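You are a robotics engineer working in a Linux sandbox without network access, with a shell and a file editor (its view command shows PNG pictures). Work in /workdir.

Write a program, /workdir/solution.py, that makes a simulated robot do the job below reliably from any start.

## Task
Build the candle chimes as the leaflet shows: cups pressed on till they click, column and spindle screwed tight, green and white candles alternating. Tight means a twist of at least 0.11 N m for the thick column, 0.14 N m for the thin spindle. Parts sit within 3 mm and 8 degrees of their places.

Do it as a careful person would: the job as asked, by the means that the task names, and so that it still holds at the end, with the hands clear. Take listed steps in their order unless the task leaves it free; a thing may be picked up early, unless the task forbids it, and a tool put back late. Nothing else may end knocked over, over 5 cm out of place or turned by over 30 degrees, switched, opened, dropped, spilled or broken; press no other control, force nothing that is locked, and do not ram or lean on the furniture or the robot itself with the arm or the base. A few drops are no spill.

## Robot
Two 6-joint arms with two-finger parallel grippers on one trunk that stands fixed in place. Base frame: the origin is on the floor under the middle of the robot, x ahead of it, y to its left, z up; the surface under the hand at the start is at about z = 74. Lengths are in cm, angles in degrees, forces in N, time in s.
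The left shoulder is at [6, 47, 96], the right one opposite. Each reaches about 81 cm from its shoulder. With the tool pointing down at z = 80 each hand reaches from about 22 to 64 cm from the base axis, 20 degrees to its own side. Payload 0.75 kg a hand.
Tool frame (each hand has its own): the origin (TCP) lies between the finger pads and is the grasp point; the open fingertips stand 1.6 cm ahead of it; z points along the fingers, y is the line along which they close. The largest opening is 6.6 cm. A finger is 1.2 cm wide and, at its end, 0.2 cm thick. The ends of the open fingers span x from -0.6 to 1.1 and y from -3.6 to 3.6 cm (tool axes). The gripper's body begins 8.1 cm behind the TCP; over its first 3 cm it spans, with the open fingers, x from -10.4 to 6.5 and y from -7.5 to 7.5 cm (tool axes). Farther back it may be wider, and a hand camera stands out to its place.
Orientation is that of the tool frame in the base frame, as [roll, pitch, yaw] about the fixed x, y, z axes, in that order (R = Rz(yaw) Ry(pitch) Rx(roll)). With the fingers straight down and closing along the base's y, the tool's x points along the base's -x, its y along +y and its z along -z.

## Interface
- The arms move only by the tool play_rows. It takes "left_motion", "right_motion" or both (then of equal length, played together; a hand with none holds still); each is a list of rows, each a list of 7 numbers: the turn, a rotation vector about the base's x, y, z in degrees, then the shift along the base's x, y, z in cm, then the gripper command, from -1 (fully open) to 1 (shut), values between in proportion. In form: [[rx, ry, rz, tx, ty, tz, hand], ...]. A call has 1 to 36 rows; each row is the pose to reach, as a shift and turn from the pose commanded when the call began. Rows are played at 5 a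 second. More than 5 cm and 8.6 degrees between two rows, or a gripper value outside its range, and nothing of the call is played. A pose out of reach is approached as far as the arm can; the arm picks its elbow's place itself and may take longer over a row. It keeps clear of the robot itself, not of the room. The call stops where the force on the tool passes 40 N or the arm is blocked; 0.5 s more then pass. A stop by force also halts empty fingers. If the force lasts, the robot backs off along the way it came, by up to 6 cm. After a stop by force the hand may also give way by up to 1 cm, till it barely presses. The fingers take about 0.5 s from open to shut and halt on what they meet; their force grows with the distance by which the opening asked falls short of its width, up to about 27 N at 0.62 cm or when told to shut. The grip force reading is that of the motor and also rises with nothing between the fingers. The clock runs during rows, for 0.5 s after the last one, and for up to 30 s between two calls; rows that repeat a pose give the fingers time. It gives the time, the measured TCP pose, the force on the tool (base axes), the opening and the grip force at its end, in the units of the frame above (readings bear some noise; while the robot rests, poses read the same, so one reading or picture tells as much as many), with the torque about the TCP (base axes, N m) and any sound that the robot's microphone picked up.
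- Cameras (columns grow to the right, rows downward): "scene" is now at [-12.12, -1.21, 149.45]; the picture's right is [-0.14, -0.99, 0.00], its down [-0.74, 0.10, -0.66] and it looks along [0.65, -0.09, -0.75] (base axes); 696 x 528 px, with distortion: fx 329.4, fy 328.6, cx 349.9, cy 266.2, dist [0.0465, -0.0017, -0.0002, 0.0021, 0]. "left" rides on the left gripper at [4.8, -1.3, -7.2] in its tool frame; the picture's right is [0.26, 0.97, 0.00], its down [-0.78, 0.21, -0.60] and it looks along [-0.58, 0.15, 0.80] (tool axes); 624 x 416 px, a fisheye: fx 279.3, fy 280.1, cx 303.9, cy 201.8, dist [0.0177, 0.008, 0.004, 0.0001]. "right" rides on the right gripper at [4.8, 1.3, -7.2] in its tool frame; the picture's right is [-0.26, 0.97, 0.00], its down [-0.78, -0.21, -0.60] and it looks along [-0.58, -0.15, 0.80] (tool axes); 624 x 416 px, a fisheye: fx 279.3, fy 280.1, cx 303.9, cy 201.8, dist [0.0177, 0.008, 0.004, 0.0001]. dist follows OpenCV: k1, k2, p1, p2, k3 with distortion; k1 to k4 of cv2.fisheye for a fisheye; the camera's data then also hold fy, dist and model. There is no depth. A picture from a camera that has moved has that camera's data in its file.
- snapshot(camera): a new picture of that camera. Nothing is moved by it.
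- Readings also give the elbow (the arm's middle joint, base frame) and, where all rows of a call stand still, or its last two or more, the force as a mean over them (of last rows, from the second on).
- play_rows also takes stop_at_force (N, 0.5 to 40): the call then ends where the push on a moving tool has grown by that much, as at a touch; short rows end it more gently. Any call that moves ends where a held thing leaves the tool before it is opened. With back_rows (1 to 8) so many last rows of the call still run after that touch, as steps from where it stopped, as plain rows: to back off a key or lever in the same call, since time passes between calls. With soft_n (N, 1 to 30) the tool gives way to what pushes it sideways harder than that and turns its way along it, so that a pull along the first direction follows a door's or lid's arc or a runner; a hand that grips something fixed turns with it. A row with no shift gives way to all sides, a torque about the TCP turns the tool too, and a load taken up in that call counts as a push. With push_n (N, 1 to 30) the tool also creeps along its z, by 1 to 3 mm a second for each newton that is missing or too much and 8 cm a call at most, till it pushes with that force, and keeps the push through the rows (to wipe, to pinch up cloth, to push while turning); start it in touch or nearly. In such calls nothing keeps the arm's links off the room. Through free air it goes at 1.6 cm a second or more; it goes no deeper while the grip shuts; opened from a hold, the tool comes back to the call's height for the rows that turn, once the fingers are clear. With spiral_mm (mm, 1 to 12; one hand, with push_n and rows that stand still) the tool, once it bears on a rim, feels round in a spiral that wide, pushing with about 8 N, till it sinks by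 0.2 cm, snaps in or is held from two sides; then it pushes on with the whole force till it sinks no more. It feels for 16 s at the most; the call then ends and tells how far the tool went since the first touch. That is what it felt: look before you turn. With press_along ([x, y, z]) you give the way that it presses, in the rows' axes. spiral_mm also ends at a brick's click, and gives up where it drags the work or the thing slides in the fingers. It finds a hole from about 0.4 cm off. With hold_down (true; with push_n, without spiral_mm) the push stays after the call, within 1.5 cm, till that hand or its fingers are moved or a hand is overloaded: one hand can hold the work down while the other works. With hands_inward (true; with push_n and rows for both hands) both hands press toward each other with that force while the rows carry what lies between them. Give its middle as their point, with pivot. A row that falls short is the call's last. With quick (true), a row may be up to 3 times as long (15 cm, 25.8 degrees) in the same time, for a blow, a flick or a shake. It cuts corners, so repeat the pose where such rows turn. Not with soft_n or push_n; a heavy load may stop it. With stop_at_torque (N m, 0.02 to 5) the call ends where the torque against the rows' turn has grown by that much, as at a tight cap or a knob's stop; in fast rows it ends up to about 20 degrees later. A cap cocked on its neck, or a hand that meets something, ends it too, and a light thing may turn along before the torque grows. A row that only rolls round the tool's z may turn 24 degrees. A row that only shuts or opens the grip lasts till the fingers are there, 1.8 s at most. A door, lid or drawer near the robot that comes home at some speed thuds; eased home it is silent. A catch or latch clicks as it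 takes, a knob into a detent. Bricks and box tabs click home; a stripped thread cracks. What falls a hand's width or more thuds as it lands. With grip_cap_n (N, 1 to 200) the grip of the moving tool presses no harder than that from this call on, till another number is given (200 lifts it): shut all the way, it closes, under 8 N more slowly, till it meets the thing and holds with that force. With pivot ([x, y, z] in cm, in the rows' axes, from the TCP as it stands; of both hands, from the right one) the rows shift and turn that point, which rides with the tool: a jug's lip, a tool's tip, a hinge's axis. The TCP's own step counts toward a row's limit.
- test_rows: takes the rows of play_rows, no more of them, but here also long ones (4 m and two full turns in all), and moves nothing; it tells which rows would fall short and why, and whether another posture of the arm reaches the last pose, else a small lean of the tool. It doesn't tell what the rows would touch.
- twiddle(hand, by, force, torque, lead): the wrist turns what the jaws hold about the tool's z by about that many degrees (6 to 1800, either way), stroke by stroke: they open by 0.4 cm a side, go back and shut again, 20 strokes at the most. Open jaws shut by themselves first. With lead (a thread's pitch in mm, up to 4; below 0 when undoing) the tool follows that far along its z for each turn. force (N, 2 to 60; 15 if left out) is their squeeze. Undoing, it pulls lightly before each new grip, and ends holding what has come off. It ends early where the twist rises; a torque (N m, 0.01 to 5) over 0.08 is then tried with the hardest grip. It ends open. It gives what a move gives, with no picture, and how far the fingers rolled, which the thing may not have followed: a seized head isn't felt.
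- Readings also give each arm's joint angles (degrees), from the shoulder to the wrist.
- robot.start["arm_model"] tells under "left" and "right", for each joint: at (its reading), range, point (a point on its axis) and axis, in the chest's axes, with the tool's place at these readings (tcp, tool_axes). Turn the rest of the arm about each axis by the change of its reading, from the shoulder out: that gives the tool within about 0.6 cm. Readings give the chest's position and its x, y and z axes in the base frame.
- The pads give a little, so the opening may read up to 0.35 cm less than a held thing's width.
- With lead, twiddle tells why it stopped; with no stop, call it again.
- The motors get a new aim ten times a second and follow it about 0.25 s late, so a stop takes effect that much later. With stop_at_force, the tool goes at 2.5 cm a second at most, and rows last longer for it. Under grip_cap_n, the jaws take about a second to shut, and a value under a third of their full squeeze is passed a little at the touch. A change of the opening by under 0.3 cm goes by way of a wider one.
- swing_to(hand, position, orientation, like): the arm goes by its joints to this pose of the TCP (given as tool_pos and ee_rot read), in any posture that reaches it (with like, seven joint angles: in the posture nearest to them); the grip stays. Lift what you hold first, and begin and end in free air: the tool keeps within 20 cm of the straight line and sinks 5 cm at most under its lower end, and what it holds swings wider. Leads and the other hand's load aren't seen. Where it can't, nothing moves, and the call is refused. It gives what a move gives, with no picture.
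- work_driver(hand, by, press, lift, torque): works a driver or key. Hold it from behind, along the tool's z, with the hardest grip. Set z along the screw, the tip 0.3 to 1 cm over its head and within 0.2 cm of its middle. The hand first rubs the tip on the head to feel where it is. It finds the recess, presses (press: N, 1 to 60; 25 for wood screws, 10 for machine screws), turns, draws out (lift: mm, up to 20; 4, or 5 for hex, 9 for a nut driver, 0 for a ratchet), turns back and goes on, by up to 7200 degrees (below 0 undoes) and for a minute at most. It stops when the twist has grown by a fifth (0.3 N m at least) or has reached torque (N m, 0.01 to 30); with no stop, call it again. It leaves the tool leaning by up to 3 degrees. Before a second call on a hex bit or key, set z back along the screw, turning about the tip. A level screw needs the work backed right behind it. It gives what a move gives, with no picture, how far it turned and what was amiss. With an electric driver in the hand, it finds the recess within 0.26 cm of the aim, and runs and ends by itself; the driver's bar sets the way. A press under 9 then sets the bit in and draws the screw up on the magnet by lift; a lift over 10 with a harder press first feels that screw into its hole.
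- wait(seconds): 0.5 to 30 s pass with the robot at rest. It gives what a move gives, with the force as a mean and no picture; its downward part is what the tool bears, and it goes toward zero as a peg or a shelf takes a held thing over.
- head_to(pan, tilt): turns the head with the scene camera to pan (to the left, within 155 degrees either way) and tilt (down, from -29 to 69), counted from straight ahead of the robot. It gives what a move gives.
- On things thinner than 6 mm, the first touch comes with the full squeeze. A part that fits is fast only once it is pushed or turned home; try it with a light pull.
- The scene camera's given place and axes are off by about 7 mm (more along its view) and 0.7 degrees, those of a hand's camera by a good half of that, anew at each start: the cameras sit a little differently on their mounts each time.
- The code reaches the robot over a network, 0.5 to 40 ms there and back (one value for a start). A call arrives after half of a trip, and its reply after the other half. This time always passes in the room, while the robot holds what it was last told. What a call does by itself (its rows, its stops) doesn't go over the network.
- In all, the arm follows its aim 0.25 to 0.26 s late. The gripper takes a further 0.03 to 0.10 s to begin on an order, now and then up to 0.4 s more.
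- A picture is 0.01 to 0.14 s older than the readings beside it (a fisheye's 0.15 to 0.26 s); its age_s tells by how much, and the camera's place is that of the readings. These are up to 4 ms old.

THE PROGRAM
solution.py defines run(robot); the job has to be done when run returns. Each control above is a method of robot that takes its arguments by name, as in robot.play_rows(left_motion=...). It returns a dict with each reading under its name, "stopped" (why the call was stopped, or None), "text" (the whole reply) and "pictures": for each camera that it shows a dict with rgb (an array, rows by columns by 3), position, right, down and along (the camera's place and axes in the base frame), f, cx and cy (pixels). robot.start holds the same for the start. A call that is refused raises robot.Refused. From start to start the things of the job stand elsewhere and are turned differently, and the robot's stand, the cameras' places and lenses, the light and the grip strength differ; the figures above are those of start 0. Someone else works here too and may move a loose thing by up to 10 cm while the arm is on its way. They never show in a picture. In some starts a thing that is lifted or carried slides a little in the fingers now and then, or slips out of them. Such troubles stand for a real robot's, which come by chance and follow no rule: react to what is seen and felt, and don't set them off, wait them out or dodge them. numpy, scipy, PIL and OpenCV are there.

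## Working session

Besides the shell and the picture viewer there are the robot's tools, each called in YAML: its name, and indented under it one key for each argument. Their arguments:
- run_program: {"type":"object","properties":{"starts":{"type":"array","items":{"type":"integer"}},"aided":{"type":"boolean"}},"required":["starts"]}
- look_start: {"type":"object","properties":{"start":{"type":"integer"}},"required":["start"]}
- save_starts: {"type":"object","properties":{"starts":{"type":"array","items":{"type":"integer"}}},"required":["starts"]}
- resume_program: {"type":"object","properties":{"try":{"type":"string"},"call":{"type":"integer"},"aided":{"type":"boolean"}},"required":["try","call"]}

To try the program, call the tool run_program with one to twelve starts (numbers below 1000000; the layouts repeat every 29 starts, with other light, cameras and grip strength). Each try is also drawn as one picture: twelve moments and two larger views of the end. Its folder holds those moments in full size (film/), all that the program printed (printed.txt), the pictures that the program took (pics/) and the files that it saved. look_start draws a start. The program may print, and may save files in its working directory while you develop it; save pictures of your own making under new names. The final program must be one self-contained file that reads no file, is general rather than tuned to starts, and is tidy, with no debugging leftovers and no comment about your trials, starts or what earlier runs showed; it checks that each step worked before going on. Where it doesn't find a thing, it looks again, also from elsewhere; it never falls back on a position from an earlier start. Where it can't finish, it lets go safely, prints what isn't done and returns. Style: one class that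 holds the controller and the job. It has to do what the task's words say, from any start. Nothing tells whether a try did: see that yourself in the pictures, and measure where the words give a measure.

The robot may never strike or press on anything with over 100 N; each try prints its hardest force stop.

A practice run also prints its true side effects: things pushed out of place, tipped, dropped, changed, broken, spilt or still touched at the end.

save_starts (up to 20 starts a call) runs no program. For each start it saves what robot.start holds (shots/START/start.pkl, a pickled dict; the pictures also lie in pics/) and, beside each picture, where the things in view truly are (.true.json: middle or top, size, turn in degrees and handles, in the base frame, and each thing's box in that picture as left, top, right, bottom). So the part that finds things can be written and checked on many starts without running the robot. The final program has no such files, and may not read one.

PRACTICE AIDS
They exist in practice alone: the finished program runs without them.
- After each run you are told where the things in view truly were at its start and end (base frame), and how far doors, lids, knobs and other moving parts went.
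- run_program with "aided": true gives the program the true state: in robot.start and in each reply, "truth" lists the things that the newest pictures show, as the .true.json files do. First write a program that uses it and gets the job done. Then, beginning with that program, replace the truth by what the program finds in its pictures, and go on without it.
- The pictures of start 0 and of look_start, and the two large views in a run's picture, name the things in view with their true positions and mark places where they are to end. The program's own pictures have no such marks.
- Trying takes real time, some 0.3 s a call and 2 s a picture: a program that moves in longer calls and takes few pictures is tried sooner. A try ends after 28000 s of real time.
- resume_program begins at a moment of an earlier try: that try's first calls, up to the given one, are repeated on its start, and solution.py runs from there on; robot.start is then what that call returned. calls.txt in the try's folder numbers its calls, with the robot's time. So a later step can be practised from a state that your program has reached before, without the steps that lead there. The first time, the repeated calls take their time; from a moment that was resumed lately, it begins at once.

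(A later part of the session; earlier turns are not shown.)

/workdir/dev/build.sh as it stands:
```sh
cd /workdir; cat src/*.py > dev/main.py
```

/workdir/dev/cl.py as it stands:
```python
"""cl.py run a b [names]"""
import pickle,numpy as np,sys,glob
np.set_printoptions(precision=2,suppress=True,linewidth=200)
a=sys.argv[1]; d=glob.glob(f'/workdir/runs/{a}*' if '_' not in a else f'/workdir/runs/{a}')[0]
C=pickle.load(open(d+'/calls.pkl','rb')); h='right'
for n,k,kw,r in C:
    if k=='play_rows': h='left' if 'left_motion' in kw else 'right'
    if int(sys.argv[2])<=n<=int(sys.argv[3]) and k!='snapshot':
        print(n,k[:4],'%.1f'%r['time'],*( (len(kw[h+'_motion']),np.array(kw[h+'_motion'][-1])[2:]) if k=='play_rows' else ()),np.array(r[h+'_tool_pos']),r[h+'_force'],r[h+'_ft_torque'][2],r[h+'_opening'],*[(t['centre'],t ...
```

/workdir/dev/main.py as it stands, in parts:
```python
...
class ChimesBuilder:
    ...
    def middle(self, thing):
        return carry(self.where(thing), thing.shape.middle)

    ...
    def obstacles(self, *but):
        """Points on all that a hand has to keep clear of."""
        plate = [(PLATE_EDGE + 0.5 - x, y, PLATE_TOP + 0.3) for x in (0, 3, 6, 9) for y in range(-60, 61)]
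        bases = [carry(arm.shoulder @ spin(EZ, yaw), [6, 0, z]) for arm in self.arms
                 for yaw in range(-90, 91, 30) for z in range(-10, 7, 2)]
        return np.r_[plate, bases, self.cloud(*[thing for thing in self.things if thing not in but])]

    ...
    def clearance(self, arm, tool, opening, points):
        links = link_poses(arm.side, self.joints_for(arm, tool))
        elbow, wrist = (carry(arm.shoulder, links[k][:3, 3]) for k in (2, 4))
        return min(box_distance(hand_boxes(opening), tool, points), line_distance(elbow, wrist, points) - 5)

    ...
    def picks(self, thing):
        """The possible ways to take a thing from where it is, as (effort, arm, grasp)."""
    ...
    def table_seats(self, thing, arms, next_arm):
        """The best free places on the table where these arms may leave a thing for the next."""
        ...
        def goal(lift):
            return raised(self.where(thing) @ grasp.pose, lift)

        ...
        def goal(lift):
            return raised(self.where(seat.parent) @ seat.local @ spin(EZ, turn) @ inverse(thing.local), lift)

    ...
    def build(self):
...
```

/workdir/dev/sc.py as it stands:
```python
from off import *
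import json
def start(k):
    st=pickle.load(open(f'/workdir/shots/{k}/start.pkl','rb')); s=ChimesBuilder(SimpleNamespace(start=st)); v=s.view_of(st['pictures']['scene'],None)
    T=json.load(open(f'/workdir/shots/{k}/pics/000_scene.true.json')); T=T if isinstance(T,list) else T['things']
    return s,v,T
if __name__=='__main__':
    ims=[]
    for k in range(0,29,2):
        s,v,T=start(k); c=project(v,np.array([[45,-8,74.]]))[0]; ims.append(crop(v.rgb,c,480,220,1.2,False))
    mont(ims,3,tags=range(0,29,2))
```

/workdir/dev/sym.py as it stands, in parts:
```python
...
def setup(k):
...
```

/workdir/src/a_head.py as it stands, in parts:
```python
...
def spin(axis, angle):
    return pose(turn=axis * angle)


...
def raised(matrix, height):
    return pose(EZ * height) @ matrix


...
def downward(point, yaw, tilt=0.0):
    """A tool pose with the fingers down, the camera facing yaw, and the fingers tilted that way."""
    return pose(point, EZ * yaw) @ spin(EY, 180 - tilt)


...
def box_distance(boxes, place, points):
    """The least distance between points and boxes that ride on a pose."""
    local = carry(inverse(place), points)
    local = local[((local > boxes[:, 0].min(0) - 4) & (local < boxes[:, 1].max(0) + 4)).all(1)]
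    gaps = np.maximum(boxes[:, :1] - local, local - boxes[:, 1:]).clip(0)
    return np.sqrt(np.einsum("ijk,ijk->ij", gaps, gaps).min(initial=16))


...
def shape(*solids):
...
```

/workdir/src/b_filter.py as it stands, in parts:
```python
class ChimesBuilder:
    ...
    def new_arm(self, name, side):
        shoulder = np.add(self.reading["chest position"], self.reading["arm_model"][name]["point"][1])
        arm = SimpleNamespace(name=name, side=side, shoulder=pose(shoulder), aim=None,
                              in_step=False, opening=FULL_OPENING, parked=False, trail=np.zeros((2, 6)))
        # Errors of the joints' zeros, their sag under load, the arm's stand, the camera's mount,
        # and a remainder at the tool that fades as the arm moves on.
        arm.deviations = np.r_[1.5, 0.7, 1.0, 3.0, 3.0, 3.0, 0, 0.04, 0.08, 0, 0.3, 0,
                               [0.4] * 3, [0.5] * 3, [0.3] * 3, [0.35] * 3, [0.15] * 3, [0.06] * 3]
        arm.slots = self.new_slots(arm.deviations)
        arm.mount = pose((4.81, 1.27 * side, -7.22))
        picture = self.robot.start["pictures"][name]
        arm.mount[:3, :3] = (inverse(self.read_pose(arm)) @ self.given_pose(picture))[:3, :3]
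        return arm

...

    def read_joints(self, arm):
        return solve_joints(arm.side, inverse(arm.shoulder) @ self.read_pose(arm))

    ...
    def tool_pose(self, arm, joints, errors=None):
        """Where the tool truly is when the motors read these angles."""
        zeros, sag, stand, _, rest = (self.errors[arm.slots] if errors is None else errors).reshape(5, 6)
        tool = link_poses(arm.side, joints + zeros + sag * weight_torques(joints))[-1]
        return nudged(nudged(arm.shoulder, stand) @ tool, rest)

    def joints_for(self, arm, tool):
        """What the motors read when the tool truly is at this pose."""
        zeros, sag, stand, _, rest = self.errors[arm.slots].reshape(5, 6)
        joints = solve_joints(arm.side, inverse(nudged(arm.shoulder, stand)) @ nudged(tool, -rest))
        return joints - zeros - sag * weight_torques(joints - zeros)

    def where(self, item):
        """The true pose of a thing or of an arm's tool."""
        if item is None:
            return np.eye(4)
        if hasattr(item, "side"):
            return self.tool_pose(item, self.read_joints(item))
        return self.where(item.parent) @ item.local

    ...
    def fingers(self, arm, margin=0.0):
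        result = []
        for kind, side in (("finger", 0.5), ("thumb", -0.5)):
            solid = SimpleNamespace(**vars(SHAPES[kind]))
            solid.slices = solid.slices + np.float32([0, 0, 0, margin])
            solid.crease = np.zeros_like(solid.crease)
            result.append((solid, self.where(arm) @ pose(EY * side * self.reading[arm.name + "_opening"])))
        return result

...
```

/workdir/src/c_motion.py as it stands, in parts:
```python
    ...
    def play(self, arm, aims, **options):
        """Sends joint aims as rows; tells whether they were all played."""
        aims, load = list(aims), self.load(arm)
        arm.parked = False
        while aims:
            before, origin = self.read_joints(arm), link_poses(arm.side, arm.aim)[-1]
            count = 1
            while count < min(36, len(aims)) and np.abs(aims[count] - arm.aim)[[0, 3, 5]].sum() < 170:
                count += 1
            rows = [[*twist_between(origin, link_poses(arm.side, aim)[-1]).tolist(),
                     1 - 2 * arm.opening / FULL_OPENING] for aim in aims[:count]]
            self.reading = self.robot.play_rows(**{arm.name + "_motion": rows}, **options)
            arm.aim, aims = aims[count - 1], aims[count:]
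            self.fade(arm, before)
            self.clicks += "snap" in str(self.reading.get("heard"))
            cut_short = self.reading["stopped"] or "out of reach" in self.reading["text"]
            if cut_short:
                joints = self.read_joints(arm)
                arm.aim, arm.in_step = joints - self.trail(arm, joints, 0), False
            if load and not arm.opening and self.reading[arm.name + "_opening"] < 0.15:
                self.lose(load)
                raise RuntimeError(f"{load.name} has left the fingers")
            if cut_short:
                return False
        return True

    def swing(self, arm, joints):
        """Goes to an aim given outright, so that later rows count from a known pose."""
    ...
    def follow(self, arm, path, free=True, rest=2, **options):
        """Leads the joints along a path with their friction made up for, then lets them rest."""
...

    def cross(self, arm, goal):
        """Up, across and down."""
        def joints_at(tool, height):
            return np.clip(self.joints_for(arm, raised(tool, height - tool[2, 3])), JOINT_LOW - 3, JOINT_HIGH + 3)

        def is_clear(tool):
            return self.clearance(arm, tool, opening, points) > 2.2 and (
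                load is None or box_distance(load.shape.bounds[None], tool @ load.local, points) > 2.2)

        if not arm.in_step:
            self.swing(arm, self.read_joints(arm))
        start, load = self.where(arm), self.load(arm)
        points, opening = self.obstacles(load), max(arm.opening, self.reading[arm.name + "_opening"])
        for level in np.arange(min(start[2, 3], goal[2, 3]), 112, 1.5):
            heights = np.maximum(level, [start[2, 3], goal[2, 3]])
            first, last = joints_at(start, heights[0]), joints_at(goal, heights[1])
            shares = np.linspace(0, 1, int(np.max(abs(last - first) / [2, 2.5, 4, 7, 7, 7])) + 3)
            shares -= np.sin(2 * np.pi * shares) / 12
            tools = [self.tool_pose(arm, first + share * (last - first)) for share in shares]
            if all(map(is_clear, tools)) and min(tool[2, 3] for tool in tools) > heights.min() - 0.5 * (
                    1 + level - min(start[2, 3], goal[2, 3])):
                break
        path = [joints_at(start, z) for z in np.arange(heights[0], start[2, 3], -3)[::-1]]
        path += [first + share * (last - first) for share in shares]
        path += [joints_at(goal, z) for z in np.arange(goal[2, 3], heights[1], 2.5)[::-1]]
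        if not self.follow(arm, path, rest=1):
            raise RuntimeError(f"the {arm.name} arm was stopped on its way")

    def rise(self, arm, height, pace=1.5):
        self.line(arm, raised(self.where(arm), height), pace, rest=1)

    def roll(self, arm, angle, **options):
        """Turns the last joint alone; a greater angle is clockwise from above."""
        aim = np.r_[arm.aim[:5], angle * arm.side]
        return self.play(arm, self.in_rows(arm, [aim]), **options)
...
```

```bash
cd /workdir; python3 dev/cl.py 031 89 141 | cut -c1-200
```

```text
90 play 221.5 36 [-168.89   -6.39  -48.29   17.18    0.36] [ 25.73 -49.17 104.03] [8.9, -0.2, 3.6] 0.05 2.11 
91 play 222.2 1 [0.   0.   0.   0.   0.36] [ 25.7  -49.18 104.02] [9.4, -0.5, 3.2] 0.06 2.11 
92 play 229.2 32 [-121.58    8.61  -35.35  -22.75   -0.09] [33.19 14.67 81.15] [-7.7, 9.9, 1.7] 0.03 3.65 
94 play 230.9 4 [-0.02 -0.32  0.44 -1.81 -0.09] [33.09 14.68 79.75] [1.2, -1.7, 5.6] 0.06 3.65 
95 play 232.2 4 [ 0.03  0.17 -0.08 -1.64 -0.09] [33.   14.82 77.94] [-2.2, 2.0, 4.6] 0.02 3.65 
97 play 233.9 4 [ 0.04  0.29 -0.25 -0.58 -0.09] [33.15 14.71 77.03] [-7.1, 7.4, 4.0] 0.09 3.65 
98 play 235.0 3 [ 0.05  0.09 -0.19  1.45 -0.09] [33.17 14.68 77.03] [7.6, -10.0, -5.9] -0.01 3.65 
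99 play 236.1 3 [ 0.12  0.23 -0.32  0.31 -0.09] [33.22 14.56 77.31] [5.5, -6.0, -6.1] -0.11 3.65 
100 play 237.6 2 [-0.2  -0.36  0.34 -0.92  1.  ] [33.29 14.5  77.37] [3.7, -3.6, 0.2] 0.07 1.98 
101 play 239.3 6 [ 0.21  0.36 -0.38  3.56  1.  ] [33.23 14.61 79.62] [0.1, 0.6, -8.9] -0.01 1.98 
103 play 245.3 25 [ 94.72   0.52 -10.22  -0.84   1.  ] [34.37  3.74 80.74] [-2.9, 3.0, 2.8] 0.0 1.98 
105 play 246.9 4 [ 0.65  0.09 -0.08 -1.4   1.  ] [34.29  3.61 79.2 ] [-3.8, 5.4, 3.9] -0.04 1.98 
106 play 248.0 3 [-0.19  0.57 -0.82  2.59  1.  ] [34.5   3.5  79.53] [5.2, -8.2, -4.9] 0.03 1.98 
108 play 249.4 3 [ 0.08 -0.63  0.72 -2.79  1.  ] [34.49  3.46 79.16] [1.0, 0.1, 2.9] 0.0 1.98 
109 play 252.0 10 [-0.11  0.02  0.   -1.99  1.  ] [34.54  3.5  78.04] [-0.7, 1.4, 15.0] 0.08 1.95 snap
111 play 253.1 1 [ 0.29  0.37 -0.39  2.15  1.  ] [34.52  3.52 78.01] [-4.9, 6.8, -1.5] -0.03 1.92 pop
112 play 254.0 2 [-0.   -0.02  0.02 -0.03 -0.07] [34.56  3.5  77.93] [7.4, -10.5, -1.8] -0.01 3.52 
113 play 255.6 5 [ 0.17  0.25 -0.27  4.36 -0.07] [34.55  3.7  80.84] [-0.9, 0.4, -8.2] 0.03 3.52 
115 play 263.3 31 [-125.93   -8.51   17.92   -2.79   -0.09] [26.6  20.47 81.34] [1.9, -1.1, 4.7] 0.04 3.52 
117 play 265.0 4 [-0.1  -0.05  0.09 -1.48 -0.09] [26.54 20.63 79.82] [1.1, -2.7, 5.3] 0.07 3.52 
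118 play 266.4 4 [-0.02  0.02 -0.12 -1.67 -0.09] [26.63 20.58 78.09] [-0.3, -1.2, 5.1] -0.02 3.52 
120 play 268.3 5 [-0.26 -0.14  0.   -0.83 -0.09] [26.56 20.7  77.25] [1.1, -1.4, 4.5] 0.01 3.52 
121 play 269.4 3 [-0.06  0.25 -0.32  0.22 -0.09] [26.5  20.68 77.15] [-5.3, 8.1, 2.7] -0.01 3.52 
122 play 270.4 2 [0.37 0.12 0.01 0.41 1.  ] [26.54 20.71 77.15] [0.1, 0.5, 0.2] 0.03 1.92 
123 play 272.1 6 [ 0.12  0.34 -0.3   3.24  1.  ] [26.53 20.86 79.58] [-0.8, 1.0, -9.9] -0.01 1.92 
125 play 279.9 34 [145.8    0.72 -18.1    0.62   1.  ] [27.69  2.38 81.1 ] [-5.4, 14.4, 1.6] 0.02 1.92 
126 play 281.5 5 [ 9.57 -0.32 -0.7  -0.81  1.  ] [27.45  1.32 80.53] [1.2, -1.6, 4.3] 0.03 1.92 
128 play 283.3 4 [-0.24  0.39 -0.46 -1.05  1.  ] [27.61  1.05 79.48] [-0.7, 0.3, 3.5] 0.05 1.92 
129 play 284.4 3 [ 0.05 -0.11  0.19 -0.08  1.  ] [27.52  1.25 79.26] [-4.6, 10.6, 3.0] 0.02 1.92 
131 play 285.9 3 [-0.14  0.06 -0.02 -0.26  1.  ] [27.49  1.35 78.78] [-6.1, 13.2, 2.9] 0.04 1.92 
132 play 287.1 3 [-0.    0.33 -0.73  2.36  1.  ] [27.61  1.1  78.94] [2.2, -6.2, -6.7] 0.04 1.92 
133 play 288.2 3 [-0.05 -0.29  0.66 -0.45  1.  ] [27.46  1.47 78.69] [8.1, -17.1, -4.8] -0.02 1.92 
134 play 289.3 3 [ 0.1   0.19 -0.51  0.45  1.  ] [27.51  1.44 78.93] [0.6, -2.2, -6.4] -0.03 1.92 
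135 play 290.4 3 [-0.07 -0.16  0.25 -1.6   1.  ] [27.58  1.27 79.05] [-1.8, 4.8, 0.6] 0.03 1.92 
136 play 293.0 10 [-0.17 -0.34  0.73 -3.18  1.  ] [27.58  1.26 77.88] [-5.7, 10.3, 17.2] 0.0 1.92 snap
138 play 294.1 1 [ 0.27  0.19 -0.54  2.25  1.  ] [27.55  1.26 77.86] [-0.4, 1.8, -2.4] -0.01 1.92 
139 play 295.3 2 [ 0.   -0.03 -0.   -0.02 -0.07] [27.54  1.27 77.87] [-0.9, 1.2, -1.6] 0.0 3.52 
140 play 296.8 5 [ 0.2   0.18 -0.34  4.58 -0.07] [27.47  1.35 81.05] [-0.9, 0.8, -6.7] -0.01 3.52 
```

```bash
cd /workdir/dev; export OMP_NUM_THREADS=1; sh build.sh; (python3 sym.py $(seq 0 14) > /tmp/sym_a.txt 2>&1 &) ; python3 sym.py $(seq 15 28) > /tmp/sym_b.txt 2>&1; sleep 25; cat /tmp/sym_a.txt /tmp/sym_b.txt
```

```text
0 16s [ 24. -63.  62.] cupL0>T FOOTR0>[32.  2.] cupL10 cupL0 cupL47>T cupL0 cupL0 colL0 barR30p spiR0 belR0 belR20>T belL20 canL20 canL20 canL20 canL20 wheR10 strR10 strR30
1 19s [ 26. -72.  58.] cupL0>T belR0>T FOOTR0>[33.  2.] cupL0 cupL30 cupR47[6]>T cupR0 cupL0 colL20>T colL0 barR10 spiL0 belR0 belR0>T belL20[3] canL20 canL20 canL20 canL10 wheR10 strR-15p strR30p
2 15s [ 23. -76.  52.] cupR20>T FOOTR0>[31. -3.] cupL10 cupL10 cupL20 cupR10 colL40>T colR0 barR0 spiR0 belR0 belR0 canL20 canR20 canL-30 canL20 wheR0 strR20 strR0
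3 18s [ 27. -74.  51.] cupR0>T cupL0>T barL10>T FOOTR10>[34.  3.] cupL0 cupR0 cupL10 cupR30 colL0 barL0 spiR0 belR0 belR0>T belL10[2] canL20 canL20 canL20 canL20 wheR20 strR-15p strR-30p
4 16s [ 24. -69.  58.] colL0>T FOOTR0>[32.  2.] cupL10 cupL0 cupR-30 cupL0 colL0 barR-15 spiR30>T(5) spiL0 belR10 belR10 canR30 canL20 canL20 canL10 wheR10 strR30(2) strR0
5 14s [ 26. -70.  57.] spiL0>T belR10>T FOOTR30>[34.  3.] cupL0 cupL0 cupR0 cupL10 colL0 barR10 spiL0 belR0 belR0>T belL10[2] canL20 canL30 canL40 canL20 wheR20 strR47[2] strR47
6 16s [ 26. -76.  53.] FOOTR10>[33.  2.] cupL0 cupL30 cupR20 cupL47[3]>T cupL0 colL0 barR10 spiR30>T(3) spiL0 belR0>T belL20 belR20 canL20 canL-30 canL20 canL20 wheR10 strR30 strR10
7 14s [ 25. -56.  63.] FOOTL0>[32.  2.] cupL10 cupL0 cupL0 cupL0 colL0 barR30p[2] spiR0 belR30 belR30>T belL10 canL20 canL20 canL20 canL20 wheR10 strR30 strR10
8 17s [ 26. -76.  47.] cupR0>T colL10>T spiL20>T FOOTR0>[33.  2.] cupL0 cupR-15 cupR20 cupR0 colL0 barR10 spiL0 belR0 belR0>T belL20[2] canL10 canL-15 canL30 canL-30 wheR-15 strR30 strR30
9 7s [ 31. -70.  58.] cupR0>T FOOTR20>[38.  4.] cupL20 cupR10 cupL10 cupL0 colL0 barR30(2) FAIL no hand can bring spindle 1 to its seat
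10 15s [ 24. -70.  60.] cupL0>T FOOTR10>[33.  2.] cupR0 cupL10 cupL0 cupL-15 colL0 barR0 spiR-30>T(2) spiL0 belR20 belR0 canL20 canL20 canL20 canL20 wheR10 strR0 strR30(2)
11 16s [ 24. -65.  62.] cupL0>T cupL0>T belL0>T FOOTR10>[34.  3.] cupL10 cupL0 cupL0 cupL30 colL0 barR10p spiR0 belL10 belL0 canL20 canL20 canL20 canL20 wheR20 strR30 strR10
12 15s [ 24. -70.  56.] spiL10>T FOOTR10>[31.  2.] cupR0 cupL20 cupL0 cupL-15 colL0 barR0 spiL0 belR0 belR0 canL30 canL30 canL30 canL47>T canL20 wheR10 strR30 strR20
13 16s [ 26. -71.  56.] cupR0>T barL10>T FOOTR30>[34.  3.] cupL0 cupR10 cupR0 cupL10 colL0 barL0 spiR0 belR-15>T belL20 belR0 canL-15 canL-15 canL20 canL20 wheR20 strR47[2] strR40
14 11s [ 26. -64.  62.] FOOTR20>[35.  3.] cupL10 cupR-30[3] cupL0 cupL0 colL0 barR10 spiR0 belL10[2] belR10 canL-15 canL30 canL-15 canL-15 wheR-15 strR-15 strR-30p
15 15s [ 23. -70.  55.] cupR0>T colL0>T FOOTR30>[31.  1.] cupR10 cupL0 cupL0 cupR0 colL0 barR0 spiR0 belR10 belR-15 canL20 canL-15 canL10 canL10(2) wheR10 strR0 strR30(2)
16 18s [ 23. -72.  56.] nospindle cupL0>T FOOTR0>[31.  2.] cupL0 cupL10 cupL0 cupL0 colL0 barR0p spiR30>T(5) spiL0 belR40 belR0>T belR0(2) canL-30[3] canL-30 canL30 canL-15 wheR20 strR20 strR10
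17 15s [ 24. -68.  60.] FOOTR10>[31.  0.] cupR0 cupL0 cupL0 cupL40>T cupR0 colL0 barR0 spiL0 belR30 belR0 canL-30(2) canL10 canL20 canL20 wheR10 strR10 strR20
18 15s [ 23. -70.  56.] FOOTR0>[31.  0.] cupL10 cupL20 cupL0 cupL10 colL30>T colR0 barR0 spiR0 belR0 belR-30 canL20 canL20 canL20 canL20 wheR10 strR20(2) strR0
19 13s [ 31. -66.  62.] cupL10>T FOOTR30>[38.  4.] cupL10 cupL10 cupL0 cupL-15 colL0 barR20 spiR47>T(2) spiL0 belR0>T belL20 belR10 canL-30 canL30 canL30 canL30 wheR20 strR30p(2) strR40[3]
20 7s [ 25. -62.  62.] belR0>T FOOTL10>[33.  2.] cupL10 cupL-15 cupL-15 cupL20 colL0 barL40p FAIL no hand can bring spindle 1 to its seat
21 18s [ 23. -77.  48.] cupR10>T FOOTR0>[31. -6.] cupL0>T FOOTR0>[31.  2.] cupL0 cupL0 cupR30 cupR10 colL0 barR0 spiR0 belR0 belR0 canL20 canR20 canR20 canL20 wheR20 strR0 strR30(2)
22 15s [ 24. -76.  52.] cupR0>T FOOTR10>[31.  2.] cupL0 cupR0 cupL0 cupL20 colL0 barR10p spiR0 belR20>T belL20 belR0 canL20 canL20 canL20 canL20 wheR10 strR-15p strR-30
23 15s [ 25. -63.  63.] cupL0>T FOOTL0>[32.  4.] cupL0 cupL0 cupL0 cupL10 colL0 barR0(2) spiR0 belR20 belR20 canL20 canL20 canL20 canL10 wheR20 strL-30 strR10
24 16s [ 26. -65.  62.] cupL0>T FOOTL20>[34.  4.] cupL0 cupL10 cupL0 cupL0 colL20>T colL0 barR30(2) spiR0(2) belR0 belR0>T belL10[2] canL20 canL10 canL10 canL20 wheR20 strR30 strR20
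25 20s [ 30. -66.  62.] nospindle colL0>T barR0>T FOOTR30>[38.  3.] cupL20 cupL0 cupL0 cupL-15 colL0 barR0>T barR20(2) spiR40[2]>T spiL0 belR0>T belL20[2] belR-15 canL0(2) canL20 canL20 canL0(5) wheR30 strR30p strR30p
26 14s [ 27. -64.  62.] spiL0>T belL0>T FOOTL20>[34.  3.] cupL0 cupL10 cupR20 cupL0 colL30>T colL0 barR10 spiL0 belL0 belR0 canL20 canL20 canL20 canL20 wheR-15 strR-15 strR54
27 15s [ 25. -61.  63.] cupL0>T cupL0>T FOOTL30>[32.  4.] cupL0 cupL0 cupL0 cupL40>T cupL0 colL0 barR20(2) spiR0 belR20 belR20 canL20 canL20 canL20 canL20 wheR20 strR30p strR30p
28 15s [ 23. -67.  58.] FOOTR0>[31.  2.] cupL0 cupR10 cupR30 cupL0 colL-15>T colL0 barR0 spiR0 belR0 belR0 canL20 canL20 canL20 canL20 wheR10 strR30 strR0
```

```bash
cd /workdir/dev; export OMP_NUM_THREADS=1; cat > t14.py <<'E'
from sym import *
for k in map(int,sys.argv[1:]):
    s=setup(k)
    try: s.build()
    except LookupError as e: print(e)
    for t in s.things: print(t.name,s.middle(t)[:2].round(),end='; ')
    t=next(t for t in s.kit if t.kind=='spindle'); P=s.picks(t); print('\n',[(round(e,1),a.name,g.tilt) for e,a,g in P[:30]])
    print([(round(p,1),x.local[:2,3]) for p,x in s.table_seats(t,[P[0][1]],s.arms[0])])
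E
python3 t14.py 9 20
```

```text
no hand can bring spindle 1 to its seat
foot 1 [38.  4.]; cup 1 [41.  0.]; cup 2 [35.  9.]; cup 3 [34.  1.]; cup 4 [42.  8.]; column 1 [38.  4.]; bar 1 [38.  4.]; spindle 1 [ 66. -13.]; bell 1 [ 60. -11.]; bell 2 [ 33. -31.]; candle 1 [60. 30.]; candle 2 [58. 26.]; candle 3 [55. 21.]; candle 4 [52. 17.]; wheel 1 [ 48. -45.]; striker 1 [ 57. -20.]; striker 2 [ 56. -26.]; rack 1 [56. 24.]; block 1 [ 57. -23.]; rest 1 [ 50. -27.]; 
 [(np.float64(3.2), 'right', -30)]
[(np.float64(5.6), array([33.74, 16.  ])), (np.float64(6.5), array([35.74, 16.  ])), (np.float64(7.2), array([35.74, 20.  ])), (np.float64(7.8), array([37.74, 20.  ]))]
no hand can bring spindle 1 to its seat
foot 1 [33.  2.]; cup 1 [30. -3.]; cup 2 [37. -1.]; cup 3 [29.  4.]; cup 4 [36.  6.]; column 1 [33.  2.]; bar 1 [33.  2.]; spindle 1 [ 64. -22.]; bell 1 [ 29. -14.]; bell 2 [ 43. -35.]; candle 1 [49. 37.]; candle 2 [49. 32.]; candle 3 [48. 27.]; candle 4 [48. 22.]; wheel 1 [ 65. -33.]; striker 1 [54. -8.]; striker 2 [ 56. -13.]; rack 1 [49. 30.]; block 1 [ 55. -11.]; rest 1 [ 45. -18.]; 
 [(np.float64(0.5), 'right', 30), (np.float64(0.5), 'right', 30), (np.float64(0.6), 'right', 30), (np.float64(0.6), 'right', 30), (np.float64(0.7), 'right', 30), (np.float64(0.8), 'right', -30), (np.float64(0.9), 'right', -30), (np.float64(1.1), 'right', 40), (np.float64(1.1), 'right', 40), (np.float64(1.2), 'right', -30), (np.float64(1.4), 'right', -15), (np.float64(1.4), 'right', -15), (np.float64(1.9), 'right', 47), (np.float64(2.0), 'right', 47), (np.float64(2.1), 'right', 40), (np.float64(2.1), 'right', -30), (np.float64(2.3), 'right', -15), (np.float64(4.3), 'right', -30), (np.float64(5.4), 'right', 30), (np.float64(5.5), 'right', 54)]
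[(np.float64(3.5), array([28.43, 14.  ])), (np.float64(4.1), array([30.43, 16.  ])), (np.float64(4.7), array([28.43, 18.  ])), (np.float64(4.9), array([36.43, 14.  ]))]
```

```bash
cd /workdir; cat > /tmp/ed.py <<'E'
import re,sys
def sub(f,a,b):
    p='/workdir/src/'+f; s=open(p).read()
    assert s.count(a)==1,(f,s.count(a),a[:60]); open(p,'w').write(s.replace(a,b))
def fn(f,name,new):
    """replace a method/function by name"""
    p='/workdir/src/'+f; s=open(p).read()
    m=re.search(r'^( *)(@\w+\n *)?def '+name+r'\(.*?(?=^\1(?:def |@|# ----)|^\S|\Z)',s[:],re.S|re.M)
    i=re.search(r'^( *)(@\w+\n *)?def '+name+r'\(',s,re.M); ind=i.group(1)
    rest=s[i.end():]; e=re.search(r'\n\n+(?='+ind+r'(def |@|# ----)|\S)',rest)
    end=i.end()+(e.start() if e else len(rest.rstrip('\n')))
    open(p,'w').write(s[:i.start()]+new.strip('\n')+s[end:])
E
cp /tmp/ed.py dev/ed.py; cat > /tmp/e1.py <<'E'
import sys; sys.path.insert(0,'/workdir/dev')
from ed import *
sub('c_motion.py','''self.clicks += "snap" in str(self.reading.get("heard"))''','''heard = str(self.reading.get("heard"))
            self.clicks += heard.count("snap") - heard.count("pop")''')
fn('c_motion.py','park','''
    def park(self, arm, aside=39):
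        """Draws an arm back until its hand is at least so far to its own side."""
        if arm.parked < aside:
            tool = downward((26, -aside * arm.side, 104), 0)
            wrist = np.clip(self.read_joints(arm)[5], -100, 100) - self.joints_for(arm, tool)[5]
            self.cross(arm, tool @ spin(EZ, wrist * arm.side))
            arm.parked = aside
''')
fn('c_motion.py','cross','''
    def cross(self, arm, goal):
        """Up, across and down; what turn of the wrist does not fit into that is made on the way."""
        def joints_at(tool, height):
            joints = self.joints_for(arm, raised(tool, height - tool[2, 3]))
            return np.clip(joints, JOINT_LOW - 3, JOINT_HIGH + 3)

        def is_clear(tool):
            return self.clearance(arm, tool, opening, points) > 2.2 and (
                load is None or box_distance(load.shape.bounds[None], tool @ load.local, points) > 2.2)

        if not arm.in_step:
            self.swing(arm, self.read_joints(arm))
        start, load = self.where(arm), self.load(arm)
        points, opening = self.obstacles(load), max(arm.opening, self.opening(arm))
        lowest = min(start[2, 3], goal[2, 3])
        for level in np.arange(lowest, 112, 1.5):
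            heights = np.maximum(level, [start[2, 3], goal[2, 3]])
            first, last = joints_at(start, heights[0]), joints_at(goal, heights[1])
            rows = int(np.max(abs(last - first)[:5] / [2, 2.5, 4, 7, 7])) + 3
            extra = np.eye(6)[5] * (last - first - np.clip(last - first, -5 * rows, 5 * rows))
            shares = np.linspace(0, 1, rows)
            way = [first + share * extra for share in np.linspace(0, 1, int(abs(extra[5]) / 22 + 0.9), False)]
            way += [first + extra + (share - np.sin(2 * np.pi * share) / 12) * (last - first - extra)
                    for share in shares]
            tools = [self.tool_pose(arm, joints) for joints in way]
            dip = heights.min() - min(tool[2, 3] for tool in tools)
            if dip < 0.5 * (1 + level - lowest) and all(map(is_clear, tools)):
                break
        up = [joints_at(start, z) for z in np.arange(heights[0], start[2, 3], -3)[::-1]]
        down = [joints_at(goal, z) for z in np.arange(goal[2, 3], heights[1], 2.5)[::-1]]
        if not self.follow(arm, up + way[1:] + down, rest=1):
            raise RuntimeError(f"the {arm.name} arm was stopped on its way")
''')
sub('c_motion.py','arm.parked = False\n        while aims','arm.parked = 0\n        while aims')
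sub('b_filter.py','parked=False','parked=0')
sub('b_filter.py','''    def read_joints(self, arm):''','''    def opening(self, arm):
        return self.reading[arm.name + "_opening"]

    def read_joints(self, arm):''')
E
python3 /tmp/e1.py; sed -i 's/self\.reading\[arm\.name + "_opening"\]/self.opening(arm)/' src/[c-f]*.py; sed -i 's/side \* self\.reading\[arm\.name + "_opening"\]/side * self.opening(arm)/' src/b*.py; grep -n "parked" src/*.py; python3 - <<'E'
import pickle
C=pickle.load(open('/workdir/runs/031_start2/calls.pkl','rb'))
print([r.get('heard') for n,k,kw,r in C if r.get('heard')]); print(C[151][3]['stopped'], C[150][3]['stopped'],C[150][3]['left_opening'])
E
python3 dev/cl.py 031 149 156 | cut -c1-200
```

```text
src/b_filter.py:38:                              in_step=False, opening=FULL_OPENING, parked=0, trail=np.zeros((2, 6)))
src/c_motion.py:28:        arm.parked = 0
src/c_motion.py:113:        if arm.parked < aside:
src/c_motion.py:117:            arm.parked = aside
src/e_find.py:123:                options.append((cost + 0.3 * arm.parked, arm, tool))
src/e_find.py:166:            hand = self.where(min(self.arms, key=lambda arm: arm.parked))[:3, 3]
src/f_job.py:291:                    if not arm.parked:
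['snap', 'pop', 'snap', 'snap', 'snap', 'pop']
stopped in row 1 (left hand): the held thing left the tool; the commanded pose is now the measured one None 0.0
149 play 310.8 3 [-0.26  0.48 -0.27  1.33 -0.09] [51.34  8.26 76.98] [-7.4, 5.5, -2.2] 0.06 3.52 
150 play 311.7 2 [ 0.06 -0.4   0.12 -0.3   1.  ] [51.37  8.25 77.01] [7.8, -6.9, 0.0] -0.03 2.05 
151 play 313.5 6 [ 0.12  0.41 -0.22  4.16  1.  ] [51.37  8.22 79.41] [-0.4, 0.1, -7.9] 0.01 0.0 
152 play 314.2 5 [-0.15 -0.13  0.08  2.9   1.  ] [51.39  8.25 79.43] [1.3, 0.6, -0.1] -0.02 0.0 
153 swin 315.2 [51.32  8.3  79.46] [0.4, -0.3, -0.8] 0.01 0.0 
154 play 317.6 9 [21.38 -4.26  4.03  9.9  -1.  ] [47.28 12.44 87.86] [0.7, -0.3, -6.5] -0.04 6.59 
156 play 320.7 5 [-0.28 -0.25 -0.1  -2.33 -1.  ] [47.17 12.12 88.2 ] [-15.2, 14.4, -2.1] 0.02 6.59 
```

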